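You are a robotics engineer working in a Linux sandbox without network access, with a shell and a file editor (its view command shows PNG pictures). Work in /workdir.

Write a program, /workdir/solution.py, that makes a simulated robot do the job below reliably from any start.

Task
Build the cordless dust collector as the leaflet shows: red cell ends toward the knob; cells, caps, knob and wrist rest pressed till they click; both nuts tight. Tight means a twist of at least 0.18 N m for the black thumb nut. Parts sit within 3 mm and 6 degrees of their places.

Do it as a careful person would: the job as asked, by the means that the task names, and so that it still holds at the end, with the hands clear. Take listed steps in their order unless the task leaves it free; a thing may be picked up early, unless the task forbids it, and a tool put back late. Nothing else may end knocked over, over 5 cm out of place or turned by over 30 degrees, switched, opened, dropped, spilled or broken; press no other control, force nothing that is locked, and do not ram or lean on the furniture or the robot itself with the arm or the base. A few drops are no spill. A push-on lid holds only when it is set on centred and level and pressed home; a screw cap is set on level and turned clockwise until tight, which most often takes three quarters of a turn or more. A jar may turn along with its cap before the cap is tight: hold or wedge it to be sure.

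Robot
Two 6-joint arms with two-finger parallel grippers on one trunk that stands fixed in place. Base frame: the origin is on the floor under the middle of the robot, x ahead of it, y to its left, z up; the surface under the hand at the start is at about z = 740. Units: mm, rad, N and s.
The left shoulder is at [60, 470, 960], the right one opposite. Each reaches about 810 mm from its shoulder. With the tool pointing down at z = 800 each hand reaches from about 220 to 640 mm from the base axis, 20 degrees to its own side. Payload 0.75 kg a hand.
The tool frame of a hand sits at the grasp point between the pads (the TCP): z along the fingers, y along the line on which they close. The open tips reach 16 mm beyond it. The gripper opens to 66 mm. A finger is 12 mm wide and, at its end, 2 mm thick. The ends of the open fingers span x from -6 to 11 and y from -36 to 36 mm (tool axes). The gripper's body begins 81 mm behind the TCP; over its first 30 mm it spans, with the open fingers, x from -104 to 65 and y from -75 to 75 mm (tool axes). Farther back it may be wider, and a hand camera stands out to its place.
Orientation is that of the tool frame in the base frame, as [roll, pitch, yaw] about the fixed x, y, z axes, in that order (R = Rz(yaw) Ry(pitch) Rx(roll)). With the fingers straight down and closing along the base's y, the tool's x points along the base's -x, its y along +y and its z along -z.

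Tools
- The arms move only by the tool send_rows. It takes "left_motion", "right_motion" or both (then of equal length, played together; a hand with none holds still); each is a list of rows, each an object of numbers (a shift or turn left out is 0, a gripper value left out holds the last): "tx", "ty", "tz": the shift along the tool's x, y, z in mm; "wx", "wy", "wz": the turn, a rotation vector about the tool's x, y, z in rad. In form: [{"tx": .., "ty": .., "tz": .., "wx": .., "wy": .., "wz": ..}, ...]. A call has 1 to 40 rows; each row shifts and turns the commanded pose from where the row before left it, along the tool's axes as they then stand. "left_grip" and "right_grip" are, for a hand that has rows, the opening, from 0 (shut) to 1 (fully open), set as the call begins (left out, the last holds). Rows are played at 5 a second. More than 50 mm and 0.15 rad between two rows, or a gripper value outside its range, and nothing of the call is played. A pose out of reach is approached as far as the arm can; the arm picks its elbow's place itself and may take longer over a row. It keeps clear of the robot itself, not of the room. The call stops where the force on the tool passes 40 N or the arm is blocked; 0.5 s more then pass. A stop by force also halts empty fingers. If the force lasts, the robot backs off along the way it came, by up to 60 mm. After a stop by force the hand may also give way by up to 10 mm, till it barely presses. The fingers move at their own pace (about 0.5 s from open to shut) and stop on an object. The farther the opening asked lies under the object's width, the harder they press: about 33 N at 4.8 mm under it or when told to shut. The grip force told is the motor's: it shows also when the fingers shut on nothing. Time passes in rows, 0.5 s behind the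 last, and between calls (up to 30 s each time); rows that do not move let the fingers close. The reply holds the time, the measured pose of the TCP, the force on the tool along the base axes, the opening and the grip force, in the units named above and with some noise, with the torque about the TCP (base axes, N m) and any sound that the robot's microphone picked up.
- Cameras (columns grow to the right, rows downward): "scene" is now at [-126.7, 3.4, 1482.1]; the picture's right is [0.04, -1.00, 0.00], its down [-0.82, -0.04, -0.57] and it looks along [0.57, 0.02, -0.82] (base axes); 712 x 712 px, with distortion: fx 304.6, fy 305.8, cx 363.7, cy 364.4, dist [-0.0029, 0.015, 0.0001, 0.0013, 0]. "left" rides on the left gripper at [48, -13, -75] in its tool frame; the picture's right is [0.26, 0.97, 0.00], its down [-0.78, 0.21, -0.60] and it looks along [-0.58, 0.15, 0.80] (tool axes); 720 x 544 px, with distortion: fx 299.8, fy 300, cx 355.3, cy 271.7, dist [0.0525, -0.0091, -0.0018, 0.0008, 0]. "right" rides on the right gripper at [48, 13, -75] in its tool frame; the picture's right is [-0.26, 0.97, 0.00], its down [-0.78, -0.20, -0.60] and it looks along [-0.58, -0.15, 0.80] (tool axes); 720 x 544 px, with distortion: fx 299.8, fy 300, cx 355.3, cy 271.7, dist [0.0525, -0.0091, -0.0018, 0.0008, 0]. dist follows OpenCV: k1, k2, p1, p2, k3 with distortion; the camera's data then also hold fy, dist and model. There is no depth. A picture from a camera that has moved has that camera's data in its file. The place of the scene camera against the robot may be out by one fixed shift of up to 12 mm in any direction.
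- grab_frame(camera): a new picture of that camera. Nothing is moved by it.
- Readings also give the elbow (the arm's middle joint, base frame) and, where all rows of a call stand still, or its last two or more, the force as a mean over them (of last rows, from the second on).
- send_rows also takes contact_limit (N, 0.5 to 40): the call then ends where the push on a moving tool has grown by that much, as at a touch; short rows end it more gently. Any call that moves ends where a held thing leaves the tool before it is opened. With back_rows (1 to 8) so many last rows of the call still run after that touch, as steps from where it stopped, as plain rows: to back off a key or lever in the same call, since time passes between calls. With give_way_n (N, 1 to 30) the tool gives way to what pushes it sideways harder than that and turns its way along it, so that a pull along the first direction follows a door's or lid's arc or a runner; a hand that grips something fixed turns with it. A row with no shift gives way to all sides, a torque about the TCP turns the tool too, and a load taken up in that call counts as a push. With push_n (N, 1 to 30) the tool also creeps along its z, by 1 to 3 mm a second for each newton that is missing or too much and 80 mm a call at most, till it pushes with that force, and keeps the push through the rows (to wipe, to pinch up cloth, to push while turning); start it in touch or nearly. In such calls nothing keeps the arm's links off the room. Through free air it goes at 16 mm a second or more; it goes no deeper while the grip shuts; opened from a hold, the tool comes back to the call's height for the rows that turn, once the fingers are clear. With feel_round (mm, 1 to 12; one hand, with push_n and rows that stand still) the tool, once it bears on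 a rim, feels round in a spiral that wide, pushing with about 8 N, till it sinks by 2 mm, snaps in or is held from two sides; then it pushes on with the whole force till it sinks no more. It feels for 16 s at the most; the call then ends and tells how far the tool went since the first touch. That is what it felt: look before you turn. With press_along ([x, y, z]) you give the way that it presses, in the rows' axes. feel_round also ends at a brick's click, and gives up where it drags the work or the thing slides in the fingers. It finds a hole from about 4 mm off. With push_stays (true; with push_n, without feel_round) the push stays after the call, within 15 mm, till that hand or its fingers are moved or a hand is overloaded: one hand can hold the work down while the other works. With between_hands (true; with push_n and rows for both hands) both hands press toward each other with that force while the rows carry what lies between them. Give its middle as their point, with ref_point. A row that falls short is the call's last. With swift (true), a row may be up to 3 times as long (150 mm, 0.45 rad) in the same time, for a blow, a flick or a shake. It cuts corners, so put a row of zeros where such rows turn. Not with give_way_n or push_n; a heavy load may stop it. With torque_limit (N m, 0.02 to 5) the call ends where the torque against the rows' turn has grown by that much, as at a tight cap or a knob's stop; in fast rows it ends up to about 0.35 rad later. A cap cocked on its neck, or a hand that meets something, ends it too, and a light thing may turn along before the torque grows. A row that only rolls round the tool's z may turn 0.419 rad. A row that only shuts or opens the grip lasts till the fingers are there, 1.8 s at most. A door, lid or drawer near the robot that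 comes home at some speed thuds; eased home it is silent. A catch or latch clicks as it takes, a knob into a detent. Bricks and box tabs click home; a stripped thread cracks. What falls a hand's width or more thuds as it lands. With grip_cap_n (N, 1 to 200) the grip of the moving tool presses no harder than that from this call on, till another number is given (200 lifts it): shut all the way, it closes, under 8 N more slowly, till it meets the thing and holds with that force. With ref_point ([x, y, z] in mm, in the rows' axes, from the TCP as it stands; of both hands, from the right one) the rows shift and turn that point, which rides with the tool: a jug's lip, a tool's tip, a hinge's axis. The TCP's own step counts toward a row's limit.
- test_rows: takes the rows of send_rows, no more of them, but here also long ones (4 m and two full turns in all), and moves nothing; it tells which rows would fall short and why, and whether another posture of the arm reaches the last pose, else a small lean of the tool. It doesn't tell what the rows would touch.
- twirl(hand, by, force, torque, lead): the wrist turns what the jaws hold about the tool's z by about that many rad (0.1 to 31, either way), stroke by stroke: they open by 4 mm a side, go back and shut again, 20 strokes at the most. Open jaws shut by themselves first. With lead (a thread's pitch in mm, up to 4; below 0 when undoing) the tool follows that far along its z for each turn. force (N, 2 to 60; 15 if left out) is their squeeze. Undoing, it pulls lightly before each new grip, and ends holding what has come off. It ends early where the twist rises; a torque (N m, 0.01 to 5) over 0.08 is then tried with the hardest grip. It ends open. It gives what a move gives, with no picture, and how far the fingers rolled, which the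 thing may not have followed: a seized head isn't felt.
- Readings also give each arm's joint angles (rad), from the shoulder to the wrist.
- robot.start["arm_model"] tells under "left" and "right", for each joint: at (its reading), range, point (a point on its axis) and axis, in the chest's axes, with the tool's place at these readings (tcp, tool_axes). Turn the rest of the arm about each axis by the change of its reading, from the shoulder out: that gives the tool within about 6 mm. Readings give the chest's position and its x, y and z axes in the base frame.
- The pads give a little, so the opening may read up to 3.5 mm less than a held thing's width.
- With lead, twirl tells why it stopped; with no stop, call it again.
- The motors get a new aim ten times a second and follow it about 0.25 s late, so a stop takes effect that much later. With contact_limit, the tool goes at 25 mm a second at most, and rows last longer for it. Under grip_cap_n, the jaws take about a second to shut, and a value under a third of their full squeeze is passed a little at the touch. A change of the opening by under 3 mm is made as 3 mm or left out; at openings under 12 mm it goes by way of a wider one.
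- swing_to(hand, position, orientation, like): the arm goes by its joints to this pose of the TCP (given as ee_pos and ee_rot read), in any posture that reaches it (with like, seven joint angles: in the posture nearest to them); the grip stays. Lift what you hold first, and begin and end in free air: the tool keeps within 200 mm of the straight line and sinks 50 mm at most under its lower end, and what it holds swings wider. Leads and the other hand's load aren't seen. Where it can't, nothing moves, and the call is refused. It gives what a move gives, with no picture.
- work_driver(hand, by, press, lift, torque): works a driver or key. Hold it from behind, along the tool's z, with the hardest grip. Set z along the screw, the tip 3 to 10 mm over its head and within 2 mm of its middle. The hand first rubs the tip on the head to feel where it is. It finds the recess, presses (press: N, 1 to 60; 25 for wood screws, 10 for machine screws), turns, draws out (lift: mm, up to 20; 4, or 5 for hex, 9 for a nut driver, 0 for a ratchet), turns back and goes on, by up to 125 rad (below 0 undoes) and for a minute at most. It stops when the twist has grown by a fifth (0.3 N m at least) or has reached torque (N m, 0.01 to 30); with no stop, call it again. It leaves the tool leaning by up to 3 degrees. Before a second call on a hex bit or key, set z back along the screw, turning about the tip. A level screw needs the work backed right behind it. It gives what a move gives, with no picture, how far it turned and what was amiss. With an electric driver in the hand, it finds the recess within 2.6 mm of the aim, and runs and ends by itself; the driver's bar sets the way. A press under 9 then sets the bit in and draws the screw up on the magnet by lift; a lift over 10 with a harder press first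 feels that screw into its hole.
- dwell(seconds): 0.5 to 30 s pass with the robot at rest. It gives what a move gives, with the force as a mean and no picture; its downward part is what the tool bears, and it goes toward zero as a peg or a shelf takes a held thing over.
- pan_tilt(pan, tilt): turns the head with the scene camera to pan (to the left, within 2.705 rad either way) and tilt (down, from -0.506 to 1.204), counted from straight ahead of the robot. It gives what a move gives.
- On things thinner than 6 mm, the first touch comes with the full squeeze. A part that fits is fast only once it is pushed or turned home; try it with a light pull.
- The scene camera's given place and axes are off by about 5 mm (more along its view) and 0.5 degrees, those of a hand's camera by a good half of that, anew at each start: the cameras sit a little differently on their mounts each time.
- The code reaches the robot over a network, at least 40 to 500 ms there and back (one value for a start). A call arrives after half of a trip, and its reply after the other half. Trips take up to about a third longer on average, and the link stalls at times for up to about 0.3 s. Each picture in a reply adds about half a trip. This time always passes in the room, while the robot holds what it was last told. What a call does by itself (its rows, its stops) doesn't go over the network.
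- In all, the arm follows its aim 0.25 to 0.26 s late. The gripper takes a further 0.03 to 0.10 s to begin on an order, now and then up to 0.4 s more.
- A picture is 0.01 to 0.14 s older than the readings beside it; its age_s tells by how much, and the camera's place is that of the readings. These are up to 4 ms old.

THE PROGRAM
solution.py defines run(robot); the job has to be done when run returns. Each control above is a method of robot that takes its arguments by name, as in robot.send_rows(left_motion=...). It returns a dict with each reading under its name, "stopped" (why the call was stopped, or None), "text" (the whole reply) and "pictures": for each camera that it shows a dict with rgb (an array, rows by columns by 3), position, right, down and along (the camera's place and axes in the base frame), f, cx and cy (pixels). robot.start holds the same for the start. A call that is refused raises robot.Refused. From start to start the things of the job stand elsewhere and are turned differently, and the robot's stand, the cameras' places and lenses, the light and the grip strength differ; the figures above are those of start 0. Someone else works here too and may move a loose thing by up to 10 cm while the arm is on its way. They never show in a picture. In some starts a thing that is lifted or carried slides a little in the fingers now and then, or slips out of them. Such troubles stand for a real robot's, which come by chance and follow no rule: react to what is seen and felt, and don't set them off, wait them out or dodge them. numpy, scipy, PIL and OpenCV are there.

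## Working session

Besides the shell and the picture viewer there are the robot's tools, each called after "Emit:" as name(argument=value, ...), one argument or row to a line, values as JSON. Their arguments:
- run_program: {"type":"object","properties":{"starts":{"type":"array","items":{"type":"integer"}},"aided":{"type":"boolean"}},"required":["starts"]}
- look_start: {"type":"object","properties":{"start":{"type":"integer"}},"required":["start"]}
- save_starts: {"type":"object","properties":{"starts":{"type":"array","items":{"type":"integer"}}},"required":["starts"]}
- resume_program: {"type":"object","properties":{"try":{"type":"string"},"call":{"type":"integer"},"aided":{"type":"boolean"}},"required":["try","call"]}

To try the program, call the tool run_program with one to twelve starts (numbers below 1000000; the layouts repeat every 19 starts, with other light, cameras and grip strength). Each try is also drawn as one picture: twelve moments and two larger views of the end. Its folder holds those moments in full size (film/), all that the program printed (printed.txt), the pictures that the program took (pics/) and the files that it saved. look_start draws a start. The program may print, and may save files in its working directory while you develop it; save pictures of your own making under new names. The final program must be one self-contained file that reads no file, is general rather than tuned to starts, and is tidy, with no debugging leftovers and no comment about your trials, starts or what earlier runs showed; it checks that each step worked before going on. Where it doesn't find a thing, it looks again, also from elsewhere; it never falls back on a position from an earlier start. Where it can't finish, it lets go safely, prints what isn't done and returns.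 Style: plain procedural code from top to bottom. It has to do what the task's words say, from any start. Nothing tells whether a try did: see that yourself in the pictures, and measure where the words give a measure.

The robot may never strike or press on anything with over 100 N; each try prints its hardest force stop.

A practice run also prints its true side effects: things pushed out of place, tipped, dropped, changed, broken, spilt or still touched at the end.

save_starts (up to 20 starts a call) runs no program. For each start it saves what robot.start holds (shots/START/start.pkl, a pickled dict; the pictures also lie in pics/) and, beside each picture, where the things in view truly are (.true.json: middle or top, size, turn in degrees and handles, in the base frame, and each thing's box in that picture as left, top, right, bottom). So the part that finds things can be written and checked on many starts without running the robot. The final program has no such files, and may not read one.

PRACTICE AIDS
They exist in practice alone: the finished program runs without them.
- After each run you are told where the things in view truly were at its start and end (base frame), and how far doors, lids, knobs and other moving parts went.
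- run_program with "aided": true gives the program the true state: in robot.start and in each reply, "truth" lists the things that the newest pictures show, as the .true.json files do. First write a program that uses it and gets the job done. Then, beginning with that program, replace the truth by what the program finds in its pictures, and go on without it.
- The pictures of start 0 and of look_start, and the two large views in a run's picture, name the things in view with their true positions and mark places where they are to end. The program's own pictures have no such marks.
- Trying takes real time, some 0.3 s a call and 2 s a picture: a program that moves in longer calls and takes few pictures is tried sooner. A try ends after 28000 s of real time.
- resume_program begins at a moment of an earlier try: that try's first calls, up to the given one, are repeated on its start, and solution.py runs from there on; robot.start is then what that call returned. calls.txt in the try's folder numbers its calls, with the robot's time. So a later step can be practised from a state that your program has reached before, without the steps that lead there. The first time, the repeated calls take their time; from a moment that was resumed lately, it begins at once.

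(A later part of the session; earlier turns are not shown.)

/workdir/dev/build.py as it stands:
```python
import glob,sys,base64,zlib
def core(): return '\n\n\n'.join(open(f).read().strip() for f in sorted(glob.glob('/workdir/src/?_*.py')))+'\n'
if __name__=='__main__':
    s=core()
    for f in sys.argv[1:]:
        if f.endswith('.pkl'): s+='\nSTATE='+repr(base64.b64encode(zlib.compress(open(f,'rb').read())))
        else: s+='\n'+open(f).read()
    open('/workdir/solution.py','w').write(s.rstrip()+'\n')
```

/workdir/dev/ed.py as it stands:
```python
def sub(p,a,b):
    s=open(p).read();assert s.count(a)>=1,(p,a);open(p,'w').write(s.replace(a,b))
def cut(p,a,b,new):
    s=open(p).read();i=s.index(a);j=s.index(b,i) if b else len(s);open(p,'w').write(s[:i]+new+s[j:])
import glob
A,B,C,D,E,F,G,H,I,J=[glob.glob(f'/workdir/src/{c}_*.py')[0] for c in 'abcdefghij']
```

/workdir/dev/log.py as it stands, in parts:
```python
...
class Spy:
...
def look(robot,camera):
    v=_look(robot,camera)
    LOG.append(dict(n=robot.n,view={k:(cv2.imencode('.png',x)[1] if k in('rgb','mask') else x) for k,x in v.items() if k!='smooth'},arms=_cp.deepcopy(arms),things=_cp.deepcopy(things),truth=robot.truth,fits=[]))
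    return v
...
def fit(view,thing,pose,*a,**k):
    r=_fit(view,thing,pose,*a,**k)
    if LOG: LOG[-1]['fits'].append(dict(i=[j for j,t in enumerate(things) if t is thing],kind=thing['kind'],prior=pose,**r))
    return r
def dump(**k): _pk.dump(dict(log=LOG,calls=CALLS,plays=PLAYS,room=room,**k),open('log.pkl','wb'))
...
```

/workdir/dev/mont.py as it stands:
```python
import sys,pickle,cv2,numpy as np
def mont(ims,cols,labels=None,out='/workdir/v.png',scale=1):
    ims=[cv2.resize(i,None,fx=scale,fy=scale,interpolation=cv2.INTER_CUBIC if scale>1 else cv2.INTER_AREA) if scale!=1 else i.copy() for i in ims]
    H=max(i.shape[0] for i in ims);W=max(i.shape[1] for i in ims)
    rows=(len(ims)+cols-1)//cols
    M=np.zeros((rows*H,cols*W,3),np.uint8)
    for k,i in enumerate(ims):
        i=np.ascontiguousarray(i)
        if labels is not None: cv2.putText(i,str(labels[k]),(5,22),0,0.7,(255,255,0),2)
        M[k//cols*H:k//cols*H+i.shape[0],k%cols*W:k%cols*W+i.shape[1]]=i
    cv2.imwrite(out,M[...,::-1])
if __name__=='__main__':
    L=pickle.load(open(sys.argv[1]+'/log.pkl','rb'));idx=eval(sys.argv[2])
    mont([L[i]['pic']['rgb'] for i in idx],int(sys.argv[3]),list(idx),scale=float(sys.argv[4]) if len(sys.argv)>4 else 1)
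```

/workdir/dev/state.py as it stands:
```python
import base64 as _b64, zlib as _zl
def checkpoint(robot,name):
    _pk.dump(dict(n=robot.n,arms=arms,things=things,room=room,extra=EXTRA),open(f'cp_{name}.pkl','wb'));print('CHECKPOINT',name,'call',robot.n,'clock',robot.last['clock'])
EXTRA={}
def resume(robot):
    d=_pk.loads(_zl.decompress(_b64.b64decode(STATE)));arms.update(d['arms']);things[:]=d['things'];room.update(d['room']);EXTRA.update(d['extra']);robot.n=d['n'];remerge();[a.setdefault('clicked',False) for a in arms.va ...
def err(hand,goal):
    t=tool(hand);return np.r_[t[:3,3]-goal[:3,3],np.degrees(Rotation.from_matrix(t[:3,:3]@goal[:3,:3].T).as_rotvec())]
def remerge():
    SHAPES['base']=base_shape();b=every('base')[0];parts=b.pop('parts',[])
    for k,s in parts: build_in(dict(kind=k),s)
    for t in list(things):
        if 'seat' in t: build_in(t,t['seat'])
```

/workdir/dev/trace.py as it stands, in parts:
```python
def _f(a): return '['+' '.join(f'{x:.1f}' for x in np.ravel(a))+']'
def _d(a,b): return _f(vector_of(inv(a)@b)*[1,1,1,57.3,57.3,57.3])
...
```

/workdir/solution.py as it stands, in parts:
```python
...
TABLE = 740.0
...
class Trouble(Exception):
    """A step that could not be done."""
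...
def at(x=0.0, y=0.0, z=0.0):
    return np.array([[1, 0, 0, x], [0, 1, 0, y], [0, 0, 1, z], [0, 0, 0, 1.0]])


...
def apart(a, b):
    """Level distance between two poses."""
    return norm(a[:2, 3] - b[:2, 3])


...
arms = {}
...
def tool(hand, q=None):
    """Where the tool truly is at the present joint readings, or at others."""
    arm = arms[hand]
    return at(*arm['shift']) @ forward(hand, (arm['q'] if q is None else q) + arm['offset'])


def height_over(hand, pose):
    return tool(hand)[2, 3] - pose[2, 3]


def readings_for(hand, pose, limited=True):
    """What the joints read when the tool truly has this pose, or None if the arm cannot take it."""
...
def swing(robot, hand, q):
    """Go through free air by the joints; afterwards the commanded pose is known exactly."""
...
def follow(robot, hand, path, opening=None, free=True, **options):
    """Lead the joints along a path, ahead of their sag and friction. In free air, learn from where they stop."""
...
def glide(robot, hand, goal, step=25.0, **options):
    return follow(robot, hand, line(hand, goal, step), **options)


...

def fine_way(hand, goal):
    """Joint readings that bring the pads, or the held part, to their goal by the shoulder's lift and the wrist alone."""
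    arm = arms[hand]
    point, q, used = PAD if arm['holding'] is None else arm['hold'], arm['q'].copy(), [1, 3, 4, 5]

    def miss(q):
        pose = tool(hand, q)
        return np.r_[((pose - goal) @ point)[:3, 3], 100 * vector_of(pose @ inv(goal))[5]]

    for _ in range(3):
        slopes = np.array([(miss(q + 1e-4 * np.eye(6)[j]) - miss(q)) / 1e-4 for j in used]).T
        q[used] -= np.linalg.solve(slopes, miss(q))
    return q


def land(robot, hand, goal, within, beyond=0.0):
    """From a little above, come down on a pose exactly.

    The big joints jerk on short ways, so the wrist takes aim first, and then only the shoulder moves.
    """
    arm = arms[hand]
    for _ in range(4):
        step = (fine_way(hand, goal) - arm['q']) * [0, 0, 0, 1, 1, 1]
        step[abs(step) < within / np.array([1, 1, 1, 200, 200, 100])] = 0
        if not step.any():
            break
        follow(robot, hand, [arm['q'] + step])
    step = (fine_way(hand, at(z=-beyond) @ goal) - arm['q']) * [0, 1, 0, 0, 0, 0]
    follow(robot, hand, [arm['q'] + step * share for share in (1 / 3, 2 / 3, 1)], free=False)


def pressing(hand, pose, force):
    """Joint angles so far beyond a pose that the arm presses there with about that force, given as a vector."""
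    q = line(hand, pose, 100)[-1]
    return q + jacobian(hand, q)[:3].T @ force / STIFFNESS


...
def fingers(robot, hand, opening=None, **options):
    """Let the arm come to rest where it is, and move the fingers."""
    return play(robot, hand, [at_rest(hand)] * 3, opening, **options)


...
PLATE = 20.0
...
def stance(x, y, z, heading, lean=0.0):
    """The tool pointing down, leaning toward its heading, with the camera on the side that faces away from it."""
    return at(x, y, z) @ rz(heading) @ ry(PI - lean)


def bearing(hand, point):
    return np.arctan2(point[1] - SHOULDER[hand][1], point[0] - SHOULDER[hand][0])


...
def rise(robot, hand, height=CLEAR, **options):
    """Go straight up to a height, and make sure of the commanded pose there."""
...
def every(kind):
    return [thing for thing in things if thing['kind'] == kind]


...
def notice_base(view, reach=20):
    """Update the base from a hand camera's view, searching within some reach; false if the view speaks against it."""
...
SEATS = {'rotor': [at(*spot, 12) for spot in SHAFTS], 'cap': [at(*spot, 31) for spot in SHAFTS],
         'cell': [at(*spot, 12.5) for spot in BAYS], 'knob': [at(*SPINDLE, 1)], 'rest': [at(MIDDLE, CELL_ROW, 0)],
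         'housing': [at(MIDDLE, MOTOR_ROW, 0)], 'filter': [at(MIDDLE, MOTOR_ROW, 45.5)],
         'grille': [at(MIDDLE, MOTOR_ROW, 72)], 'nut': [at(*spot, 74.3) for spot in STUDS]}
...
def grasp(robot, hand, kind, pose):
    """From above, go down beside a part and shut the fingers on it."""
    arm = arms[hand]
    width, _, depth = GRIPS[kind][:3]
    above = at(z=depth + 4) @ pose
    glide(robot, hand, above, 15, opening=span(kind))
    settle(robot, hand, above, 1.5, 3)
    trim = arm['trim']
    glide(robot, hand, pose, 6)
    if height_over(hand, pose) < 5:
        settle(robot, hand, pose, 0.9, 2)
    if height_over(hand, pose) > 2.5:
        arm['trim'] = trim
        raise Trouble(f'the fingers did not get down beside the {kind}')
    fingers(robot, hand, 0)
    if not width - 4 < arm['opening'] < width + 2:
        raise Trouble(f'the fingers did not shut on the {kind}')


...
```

```bash
cd /workdir; cat > /tmp/e.py <<'E'
import sys;sys.path.insert(0,'dev')
from ed import *
cut(B,'def fine_way','def pressing','')
cut(I,"    glide(robot, hand, pose, 6)\n    if height_over","    fingers(robot, hand, 0)\n",'''    for _ in range(4):
        glide(robot, hand, pose, 6)
        if height_over(hand, pose) < 1.8:
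            break
    if height_over(hand, pose) > 3:
        arm['trim'] = trim
        raise Trouble(f'the fingers did not get down beside the {kind}')
''')
E
python3 /tmp/e.py; python3 dev/build.py dev/log.py dev/state.py dev/trace.py dev/cp.pkl dev/x13.py; sed -n '/^def grasp/,/^def let_go/p' solution.py
```

```text
def grasp(robot, hand, kind, pose):
    """From above, go down beside a part and shut the fingers on it."""
    arm = arms[hand]
    width, _, depth = GRIPS[kind][:3]
    above = at(z=depth + 4) @ pose
    glide(robot, hand, above, 15, opening=span(kind))
    settle(robot, hand, above, 1.5, 3)
    trim = arm['trim']
    for _ in range(4):
        glide(robot, hand, pose, 6)
        if height_over(hand, pose) < 1.8:
            break
    if height_over(hand, pose) > 3:
        arm['trim'] = trim
        raise Trouble(f'the fingers did not get down beside the {kind}')
    fingers(robot, hand, 0)
    if not width - 4 < arm['opening'] < width + 2:
        raise Trouble(f'the fingers did not shut on the {kind}')


def let_go(robot, hand, kind):
```

Emit:
resume_program(
  try="029_start0",
  call=639,
)

```text
start 0: the program ran to its end; ended at 999 s after 13 calls; force stops 0; side effects: none; picture: runs/032_start0/film.png
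truly, at the start (base frame, mm): collector base middle [431.0, 62.0, 793.0], turned -88.0 degrees; fan rotor middle [539.0, -160.0, 753.0], turned -90.0 degrees; fan rotor middle [538.0, -248.0, 753.0], turned -90.0 degrees; fan rotor middle [538.0, -336.0, 753.0], turned -90.0 degrees; fan housing middle [543.0, 372.0, 780.0], turned -88.0 degrees; pleated filter middle [431.0, 368.0, 764.0], turned -88.0 degrees; collector grille middle [323.0, 365.0, 760.0], turned -88.0 degrees; rotor cap middle [464.0, -140.0, 751.0], turned -90.0 degrees; rotor cap middle [464.0, -183.0, 751.0], turned -90.0 degrees; rotor cap middle [464.0, -226.0, 751.0], turned -90.0 degrees; battery cell middle [392.0, -160.0, 757.0], turned -90.0 degrees; battery cell middle [392.0, -248.0, 757.0], turned -90.0 degrees; battery cell middle [459.0, -413.0, 749.0], turned 8.0 degrees; black thumb nut middle [366.0, -366.0, 751.0], turned -24.0 degrees; black thumb nut middle [463.0, -313.0, 751.0], turned -90.0 degrees; wrist rest middle [303.0, -247.0, 767.0], turned -90.0 degrees
truly, at the end (base frame, mm): collector base middle [346.0, 54.0, 793.0], turned -81.0 degrees; fan housing middle [383.0, 78.0, 796.0], turned -81.0 degrees; pleated filter middle [382.0, 77.0, 818.0], turned -81.0 degrees; collector grille middle [384.0, 78.0, 840.0], turned -81.0 degrees; black thumb nut middle [364.0, -366.0, 751.0], turned -24.0 degrees; black thumb nut middle [401.0, -33.0, 842.0], turned -84.0 degrees; wrist rest middle [290.0, 64.0, 783.0], turned -81.0 degrees; speed knob middle [313.0, -78.0, 771.0], turned -83.0 degrees; blue collector part tray middle [420.0, -248.0, 749.0], turned -90.0 degrees; dust collector leaflet middle [771.0, 28.0, 873.0], turned -89.0 degrees; beige collector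 part tray middle [431.0, 368.0, 746.0], turned -88.0 degrees
  base 0.77/220 [1.1 -1.4 0.4 -0.0 -0.1 -0.1]
NUT 641 0.73 36 [-0.0 0.3 0.7 -0.1 0.1 0.0] base [0.0 0.0 0.0 0.0 0.0 0.0]
 grasp 645 [0.8 0.0 0.8 0.1 -0.1 0.1] 24.7
0.30:0.38 0.59:0.31 
dwell [11.0 4.0 20.0]
  base 0.62/206 [-0.5 0.7 -0.2 -0.2 -0.2 -0.2]
END [0.8 0.0 0.9 0.2 0.2 -0.0] [-0.5 0.7 -0.2 -0.2 -0.2 -0.2]
```

```bash
cd /workdir; cat > dev/x15.py <<'E'
def tq(r,h): return _f(np.array(r[h+'_ft_torque'])*100)
def run(robot):
    robot=Spy(robot)
    try:
        resume(robot)
        hand='right';seat=SEATS['nut'][1];base=every('base')[0];arm=arms[hand];h=.9
        nut=min(every('nut'),key=lambda t:apart(t['pose'],base['pose']@seat))
        stud=base['pose']@seat
        def pose(a,z): return stance(*stud[:2,3],TABLE+PLATE+seat[2,3]+z+3.5+17.3,a)
        a0=bearing(hand,stud[:3,3])+2.7
        swing(robot,hand,readings_for(hand,pose(a0,h+20)))
        v=look(robot,hand);notice_base(v);B0=base['pose'];stud=base['pose']@seat
        grasp(robot,hand,'nut',pose(a0,h));q6=arm['q'][5]
        for part in range(16):
            a=.15*(part+1)
            q=pressing(hand,pose(a0-a,h-a/6.28),[0,0,-6])
            r=follow(robot,hand,[pressing(hand,pose(a0-a+d,h-a/6.28),[0,0,-6]) for d in (.1,.05,0)],free=False)
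            v=look(robot,hand);ok=notice_base(v)
            print(f"{arm['q'][5]-q6:.2f} lag {1000*(q-arm['q'])[5]:.0f} tq",tq(r,hand),'F',_f(arm['force']),_f(tool(hand)[:3,3]-pose(0,0)[:3,3]),'base',ok,_d(B0,base['pose']))
        fingers(robot,hand);fingers(robot,hand,44);rise(robot,hand,tool(hand)[2,3]+18)
        v=look(robot,hand);notice_base(v);f=fit(v,nut,base['pose']@seat@at(z=h),[.5,.5,3,.01,.01,.01]);print('END',_d(base['pose']@seat,f['pose']),_d(B0,base['pose']))
    except Trouble as e: print('TROUBLE',robot.n,e)
    finally: dump()
E
python3 dev/build.py dev/log.py dev/state.py dev/cp.pkl dev/trace.py dev/x15.py; sed -i 's/^_wrap(.notice_base.*$//' solution.py; cat runs/029_start0/printed.txt | tail -40; ls runs/032_start0
```

```text
  push 5 536 [-0.1 -0.4 11.5] -> [-0.0 -0.5 11.4] F [4.3 5.7 11.5]
  TEXT 537 the right : [-2.8, -2.9, -6.5] | row 3 (right hand): sank
CHECKPOINT nuton call 543 clock 748.5
NUT 545 0.82 40 [0.1 0.3 6.9 0.2 0.1 -0.0] base [-0.1 0.3 -1.0 0.3 0.4 -0.3]
   549 1.8 [13.0 -4.0 14.0] [-2.4 -3.6 4.0] [-0.1 -1.8 6.6] None
   550 3.6 [-22.0 23.0 15.0] [4.6 6.1 8.8] [-1.5 -0.6 6.2] None
   551 5.4 [0.0 25.0 13.0] [5.7 6.2 4.6] [-0.3 0.0 5.9] None
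NUT 557 0.78 38 [0.0 0.2 6.0 0.2 0.1 0.0] base [0.1 -0.3 -0.7 0.2 0.4 -0.4]
   561 1.79 [-18.0 13.0 15.0] [5.7 9.0 6.7] [0.0 -1.0 7.1] None
   562 3.59 [-1.0 -5.0 12.0] [2.2 3.2 6.4] [-0.9 -0.4 7.0] None
   563 5.4 [-13.0 25.0 12.0] [8.0 9.5 6.7] [-0.4 0.1 6.7] None
NUT 569 0.74 37 [0.1 0.0 4.8 0.3 0.0 -0.0] base [0.3 -0.3 -0.9 0.3 0.4 -0.7]
   574 1.8 [2.0 11.0 14.0] [-1.0 -0.1 3.2] [-0.4 -1.2 4.8] None
   575 3.6 [9.0 22.0 10.0] [0.6 0.4 2.8] [-1.2 -0.4 4.7] None
   576 5.4 [0.0 20.0 16.0] [-1.7 -2.2 1.7] [-0.2 0.1 4.4] None
NUT 582 0.83 40 [0.0 0.3 4.4 0.2 0.0 -0.0] base [0.3 -0.1 -1.0 0.3 0.3 -0.7]
   586 1.79 [18.0 -16.0 12.0] [-8.0 -9.7 3.0] [-0.3 -1.7 5.5] None
   587 3.59 [15.0 -6.0 14.0] [-6.2 -6.5 3.2] [-1.7 -0.7 5.0] None
   588 5.39 [-15.0 27.0 15.0] [8.4 9.6 5.5] [-0.3 0.3 5.0] None
NUT 594 0.76 38 [-0.0 0.2 3.4 0.2 0.1 -0.0] base [0.7 -0.9 -0.7 0.2 0.4 -0.8]
   600 1.8 [-10.0 -18.0 9.0] [-2.1 -2.3 4.0] [0.1 -1.6 2.7] None
   601 3.6 [4.0 23.0 13.0] [-0.8 0.8 4.4] [-1.6 -0.5 2.5] None
   602 5.39 [-7.0 5.0 11.0] [1.0 3.1 3.0] [-0.1 0.7 2.1] None
NUT 608 0.78 39 [-0.1 0.4 3.0 0.1 0.1 0.0] base [0.8 -1.0 -0.6 0.2 0.3 -0.8]
   614 1.8 [-9.0 5.0 16.0] [1.0 4.5 4.1] [-0.2 -1.1 2.0] None
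   615 3.6 [-2.0 16.0 11.0] [1.4 2.1 4.1] [-0.7 -0.6 1.7] None
   616 5.4 [5.0 11.0 13.0] [2.4 1.9 2.9] [-0.6 -0.1 1.5] None
NUT 622 0.69 34 [0.0 0.4 1.8 0.0 -0.1 0.0] base [0.6 -0.6 -0.9 0.3 0.4 -0.8]
   631 1.78 [8.0 10.0 16.0] [1.2 2.9 0.9] [-1.7 -0.1 -1.8] None
   632 3.59 [44.0 0.0 15.0] [0.2 -0.7 0.1] [-0.0 -1.7 -2.1] None
   633 5.38 [6.0 -4.0 20.0] [5.2 4.9 6.0] [-1.6 -2.9 -2.3] None
NUT 639 0.82 41 [0.1 0.3 0.9 -0.0 0.1 -0.0] base [1.5 -1.7 -0.8 0.2 0.2 -1.1]
TROUBLE 643 the fingers did not get down beside the nut
calls.txt
film
film.png
log.pkl
pics
printed.txt
solution.py
```

Emit:
resume_program(
  try="029_start0",
  call=639,
)

```text
start 0: the program ran to its end; ended at 1020 s after 43 calls; force stops 0; side effects: none; picture: runs/033_start0/film.png
truly, at the start (base frame, mm): collector base middle [431.0, 62.0, 793.0], turned -88.0 degrees; fan rotor middle [539.0, -160.0, 753.0], turned -90.0 degrees; fan rotor middle [538.0, -248.0, 753.0], turned -90.0 degrees; fan rotor middle [538.0, -336.0, 753.0], turned -90.0 degrees; fan housing middle [543.0, 372.0, 780.0], turned -88.0 degrees; pleated filter middle [431.0, 368.0, 764.0], turned -88.0 degrees; collector grille middle [323.0, 365.0, 760.0], turned -88.0 degrees; rotor cap middle [464.0, -140.0, 751.0], turned -90.0 degrees; rotor cap middle [464.0, -183.0, 751.0], turned -90.0 degrees; rotor cap middle [464.0, -226.0, 751.0], turned -90.0 degrees; battery cell middle [392.0, -160.0, 757.0], turned -90.0 degrees; battery cell middle [392.0, -248.0, 757.0], turned -90.0 degrees; battery cell middle [459.0, -413.0, 749.0], turned 8.0 degrees; black thumb nut middle [366.0, -366.0, 751.0], turned -24.0 degrees; black thumb nut middle [463.0, -313.0, 751.0], turned -90.0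 degrees; wrist rest middle [303.0, -247.0, 767.0], turned -90.0 degrees
truly, at the end (base frame, mm): collector base middle [350.0, 59.0, 793.0], turned -79.0 degrees; fan housing middle [385.0, 84.0, 796.0], turned -79.0 degrees; pleated filter middle [385.0, 82.0, 818.0], turned -79.0 degrees; collector grille middle [387.0, 84.0, 840.0], turned -79.0 degrees; black thumb nut middle [364.0, -366.0, 751.0], turned -24.0 degrees; black thumb nut middle [407.0, -27.0, 842.0], turned -92.0 degrees; wrist rest middle [294.0, 67.0, 783.0], turned -79.0 degrees; speed knob middle [320.0, -75.0, 771.0], turned -81.0 degrees; blue collector part tray middle [420.0, -248.0, 749.0], turned -90.0 degrees; dust collector leaflet middle [771.0, 28.0, 873.0], turned -89.0 degrees; beige collector part tray middle [431.0, 368.0, 746.0], turned -88.0 degrees
 grasp 645 [0.7 0.0 1.4 0.1 -0.2 0.1] 24.7
0.14 lag 6 tq [-3.0 16.0 28.0] F [1.9 1.6 7.1] [0.8 0.6 2.4] base True [-0.3 0.4 0.3 0.1 0.1 -0.0]
0.29 lag 8 tq [-6.0 -14.0 34.0] F [-0.9 -0.8 2.8] [0.8 0.5 2.1] base True [-0.5 0.7 -0.1 0.1 0.0 -0.2]
0.44 lag 8 tq [-16.0 10.0 32.0] F [7.0 7.9 7.0] [0.6 0.6 2.2] base True [-0.7 0.5 -0.2 -0.3 -0.2 -0.2]
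0.59 lag 15 tq [-7.0 -2.0 37.0] F [7.4 9.7 6.5] [1.1 0.3 1.5] base True [-0.5 0.7 -0.2 -0.3 -0.3 -0.0]
0.74 lag 15 tq [-3.0 -7.0 51.0] F [4.2 4.4 5.2] [1.0 0.1 1.3] base True [-0.2 0.8 -0.3 -0.3 -0.5 -0.2]
0.88 lag 21 tq [4.0 -2.0 63.0] F [-0.2 -2.0 2.6] [0.4 0.2 1.0] base True [-0.2 0.3 -0.0 -0.4 -0.1 -0.0]
1.03 lag 19 tq [6.0 -4.0 45.0] F [-0.5 -3.6 2.8] [2.1 -0.7 1.2] base True [-0.2 0.4 -0.1 -0.2 -0.1 -0.1]
1.19 lag 7 tq [10.0 -5.0 37.0] F [-5.8 -10.1 2.7] [3.2 -2.6 1.0] base True [-0.3 0.3 -0.1 -0.2 0.1 -0.1]
1.34 lag 7 tq [5.0 1.0 33.0] F [-2.1 -6.1 4.0] [4.3 -4.5 1.1] base True [-0.4 -0.0 -0.0 -0.2 -0.0 0.0]
1.50 lag 3 tq [6.0 3.0 13.0] F [-4.3 -7.9 5.0] [4.3 -6.8 0.9] base True [-0.1 0.4 0.1 -0.1 0.0 -0.1]
1.62 lag 26 tq [15.0 -8.0 69.0] F [-0.8 -6.6 8.2] [4.5 -8.4 0.9] base True [-0.2 0.4 0.6 0.1 0.1 -0.1]
1.79 lag 11 tq [15.0 -14.0 35.0] F [-2.7 -7.7 10.6] [3.7 -10.3 0.9] base True [-0.5 1.0 0.6 0.1 0.2 -0.2]
1.95 lag 3 tq [-34.0 13.0 18.0] F [-4.2 -10.1 10.9] [3.0 -11.8 0.8] base True [-1.1 1.8 0.3 0.2 0.2 0.1]
2.10 lag 4 tq [4.0 -15.0 21.0] F [-2.6 -6.2 9.0] [4.7 -9.5 1.1] base True [-3.6 4.5 0.7 0.2 0.1 1.0]
  TEXT 674 row 3 (right hand): the held thing left the tool
2.24 lag 12 tq [12.0 -6.0 -11.0] F [-3.8 -4.3 -1.6] [4.8 -12.1 1.2] base True [-4.1 4.5 0.0 0.1 -0.1 1.5]
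2.39 lag 11 tq [9.0 -20.0 23.0] F [-6.5 -12.7 10.0] [4.6 -11.4 0.9] base True [-4.3 4.2 0.5 0.3 0.0 1.5]
END [0.3 -0.7 -0.3 0.1 -0.1 -0.0] [-4.3 5.1 0.5 -0.1 -0.0 1.4]
```

```bash
cd /workdir; cat dev/off.py dev/t26.py dev/p26.sh dev/lay.py dev/mkcp.py; ls shots; cat runs/033_start0/calls.txt | tail -5
```

```text
import sys,pickle,time,json,glob;sys.path.insert(0,'/workdir/dev')
import build
from mont import mont
exec(compile(build.core(),'core','exec'))
np.set_printoptions(suppress=True,linewidth=170,precision=2)
def newarms():
    for h in HANDS: arms[h]=dict(offset=np.zeros(6),shift=np.zeros(3),mount=MOUNT[h],trim=np.zeros(6))
def overlay(view,thing,pose,sc=1,mask=True,im=None):
    e=outline(view,thing,pose,gap=3)
    if im is None:
        im=cv2.resize(view['rgb'],None,fx=sc,fy=sc,interpolation=cv2.INTER_CUBIC)
        if mask:
            c,_=cv2.findContours(cv2.resize(view['mask'],None,fx=sc,fy=sc),cv2.RETR_LIST,cv2.CHAIN_APPROX_NONE);cv2.drawContours(im,c,-1,(255,255,0),1)
    if len(e['spots']):
        o,c=find_edges(view,e,2)
        for u,k in zip(e['spots'],c&(abs(o)<1.2)): cv2.circle(im,tuple(np.round((u+.5)*sc-.5).astype(int)),1 if sc>1 else 0,(0,255,0) if k else (255,0,255),-1)
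    return im
def load(run):
    d=pickle.load(open(glob.glob(f'/workdir/runs/{run}*/log.pkl')[0],'rb'));return d
def restore(l):
    v=dict(l['view']);v['rgb']=cv2.imdecode(v['rgb'],-1);v['mask']=cv2.imdecode(v['mask'],-1);v['smooth']=cv2.GaussianBlur(v['rgb'].astype(np.float32),(0,0),0.6)
    arms.clear();arms.update(pickle.loads(pickle.dumps(l['arms'])));things[:]=pickle.loads(pickle.dumps(l['things']));remerge();return v
def remerge():
    SHAPES['base']=base_shape()
    if not every('base'): return
    for k,s in every('base')[0].pop('parts',[]): build_in(dict(kind=k),s)
    for t in list(things):
        if 'seat' in t: build_in(t,t['seat'])
from off import *
import lay
K={'B':'base','R':'rotor','H':'housing','F':'filter','G':'grille','c':'cap','C':'cell','N':'nut','W':'rest'}
def mock(s):
    newarms();things.clear();T=lay.things(s)
    for t in T:
        k=K.get(lay.AB.get(t['name']))
        if k: things.append(dict(kind=k,pose=at(*t['centre'][:2],{'base':760,'cell':t['centre'][2]}.get(k,t['foot_top_z'][0]))@rz(np.radians(t['yaw']))))
    W=every('rest')[0]['pose'];H=every('housing')[0]['pose'];G=every('grille')[0]['pose']
    things.append(dict(kind='tray',pose=at(z=-4)@W@at(0,128)@rz(PI/2)));things.append(dict(kind='tray',pose=at(z=-4)@H@at(0,-112)@rz(PI/2)))
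    things.append(dict(kind='knob',pose=W@at(108,160)))
    e=min((230,280,330),key=lambda e:abs(W[0,3]-82-e))
    room.update(edge=e-6,strange=(MAP_X<e)|(MAP_X>e+460)&(abs(MAP_Y)<200))
    room['bare']=~room['strange']&~np.any([covered(t,10) for t in things],0)
def lean(w): return round(np.degrees(np.arccos(-w['up'][2,2])))*(1 if w['up'][2,0]<=1e-6 else -1)
if __name__=='__main__':
  for s in map(int,sys.argv[1:]):
    mock(s);o=f"{s} yaw{np.degrees(yaw_of(every('base')[0]['pose'])):.0f}";t0=time.time()
    for group,later in ((['rotor','cap','cell','knob','rest'],['housing','filter','grille','nut']),(['housing','filter','grille','nut'],[])):
        for i in range(3):
            gain,m,sh,turn=best_drag(group,later)
            if gain<2: break
            h=every('base')[0]['pose']@at(*SHAFTS[m]);put_base(at(sh.real,sh.imag)@h@rz(turn)@inv(at(*SHAFTS[m])));o+=f' [m{m} {sh.real:.0f},{sh.imag:.0f} {np.degrees(turn):.0f}d g{gain:.0f}]'
        for k in group:
            o+=' '+k[:3]
            while free_seats(k):
                w=next_move(k)
                if not np.isfinite(w['cost']): o+=' XXX';break
                o+=f" {w['hand'][0]}{lean(w)}"+(f"({w['cost']:.0f})" if w['cost']>4 else '')+('>' if w['seat'] is None else '')
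                w['thing']['pose']=w['end']
                if w['seat'] is None: w['thing']['stops']=w['thing'].get('stops',0)+1
                else: w['thing']['seat']=w['seat']
    print(o,f'{time.time()-t0:.0f}s',flush=True)
cd /workdir/dev; (python3 t26.py 0 1 2 3 4 5 6 7 8 9 > /tmp/a.txt 2>&1 &  python3 t26.py 10 11 12 13 14 15 16 17 18 > /tmp/b.txt 2>&1; wait); cat /tmp/a.txt /tmp/b.txt
import json,glob,numpy as np
def things(s):
    out=[]
    for c in('scene','left','right'):
        for t in json.load(open(f'/workdir/shots/{s}/pics/000_{c}.true.json'))['things']:
            if not any(u['name']==t['name'] and u['centre']==t['centre'] for u in out): out.append(t)
    return out
AB={'collector base':'B','fan rotor':'R','fan housing':'H','pleated filter':'F','collector grille':'G','rotor cap':'c','battery cell':'C','black thumb nut':'N','wrist rest':'W','speed knob':'K'}
if __name__=='__main__':
  for s in range(19):
    T=things(s);o=''
    for a in 'BHFGWRCcNK':
        for t in T:
            if AB.get(t['name'])==a:
                c=t['centre'];o+=f" {a}{c[0]:.0f},{c[1]:.0f}"+(f"@{t['yaw']:.0f}" if a in'BHFGWC' else '')+(f"t{t['tilt']}" if t['tilt']>4 else '')+('T' if t['foot_top_z'][0]<742 and a!='B' else '')
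    print(s,o,[t['name'] for t in T if t['name'] not in AB])
from off import *
# mkcp.py RUN call  -> /workdir/dev/cp.pkl from the look at that call
d=load(sys.argv[1]);l=[l for l in d['log'] if l['n']==int(sys.argv[2])][0]
r=d.get('room') or pickle.load(open('/workdir/runs/027_start0/cp_overnut.pkl','rb'))['room']
pickle.dump(dict(n=l['n'],arms=l['arms'],things=l['things'],room=r,extra={}),open('/workdir/dev/cp.pkl','wb'))
0
1
10
11
12
13
14
15
16
17
18
2
3
4
5
6
7
8
9
678 1016.5 s send_rows
679 1017.7 s send_rows
680 1018.5 s send_rows
681 1019.3 s swing_to
682 1019.4 s grab_frame
```

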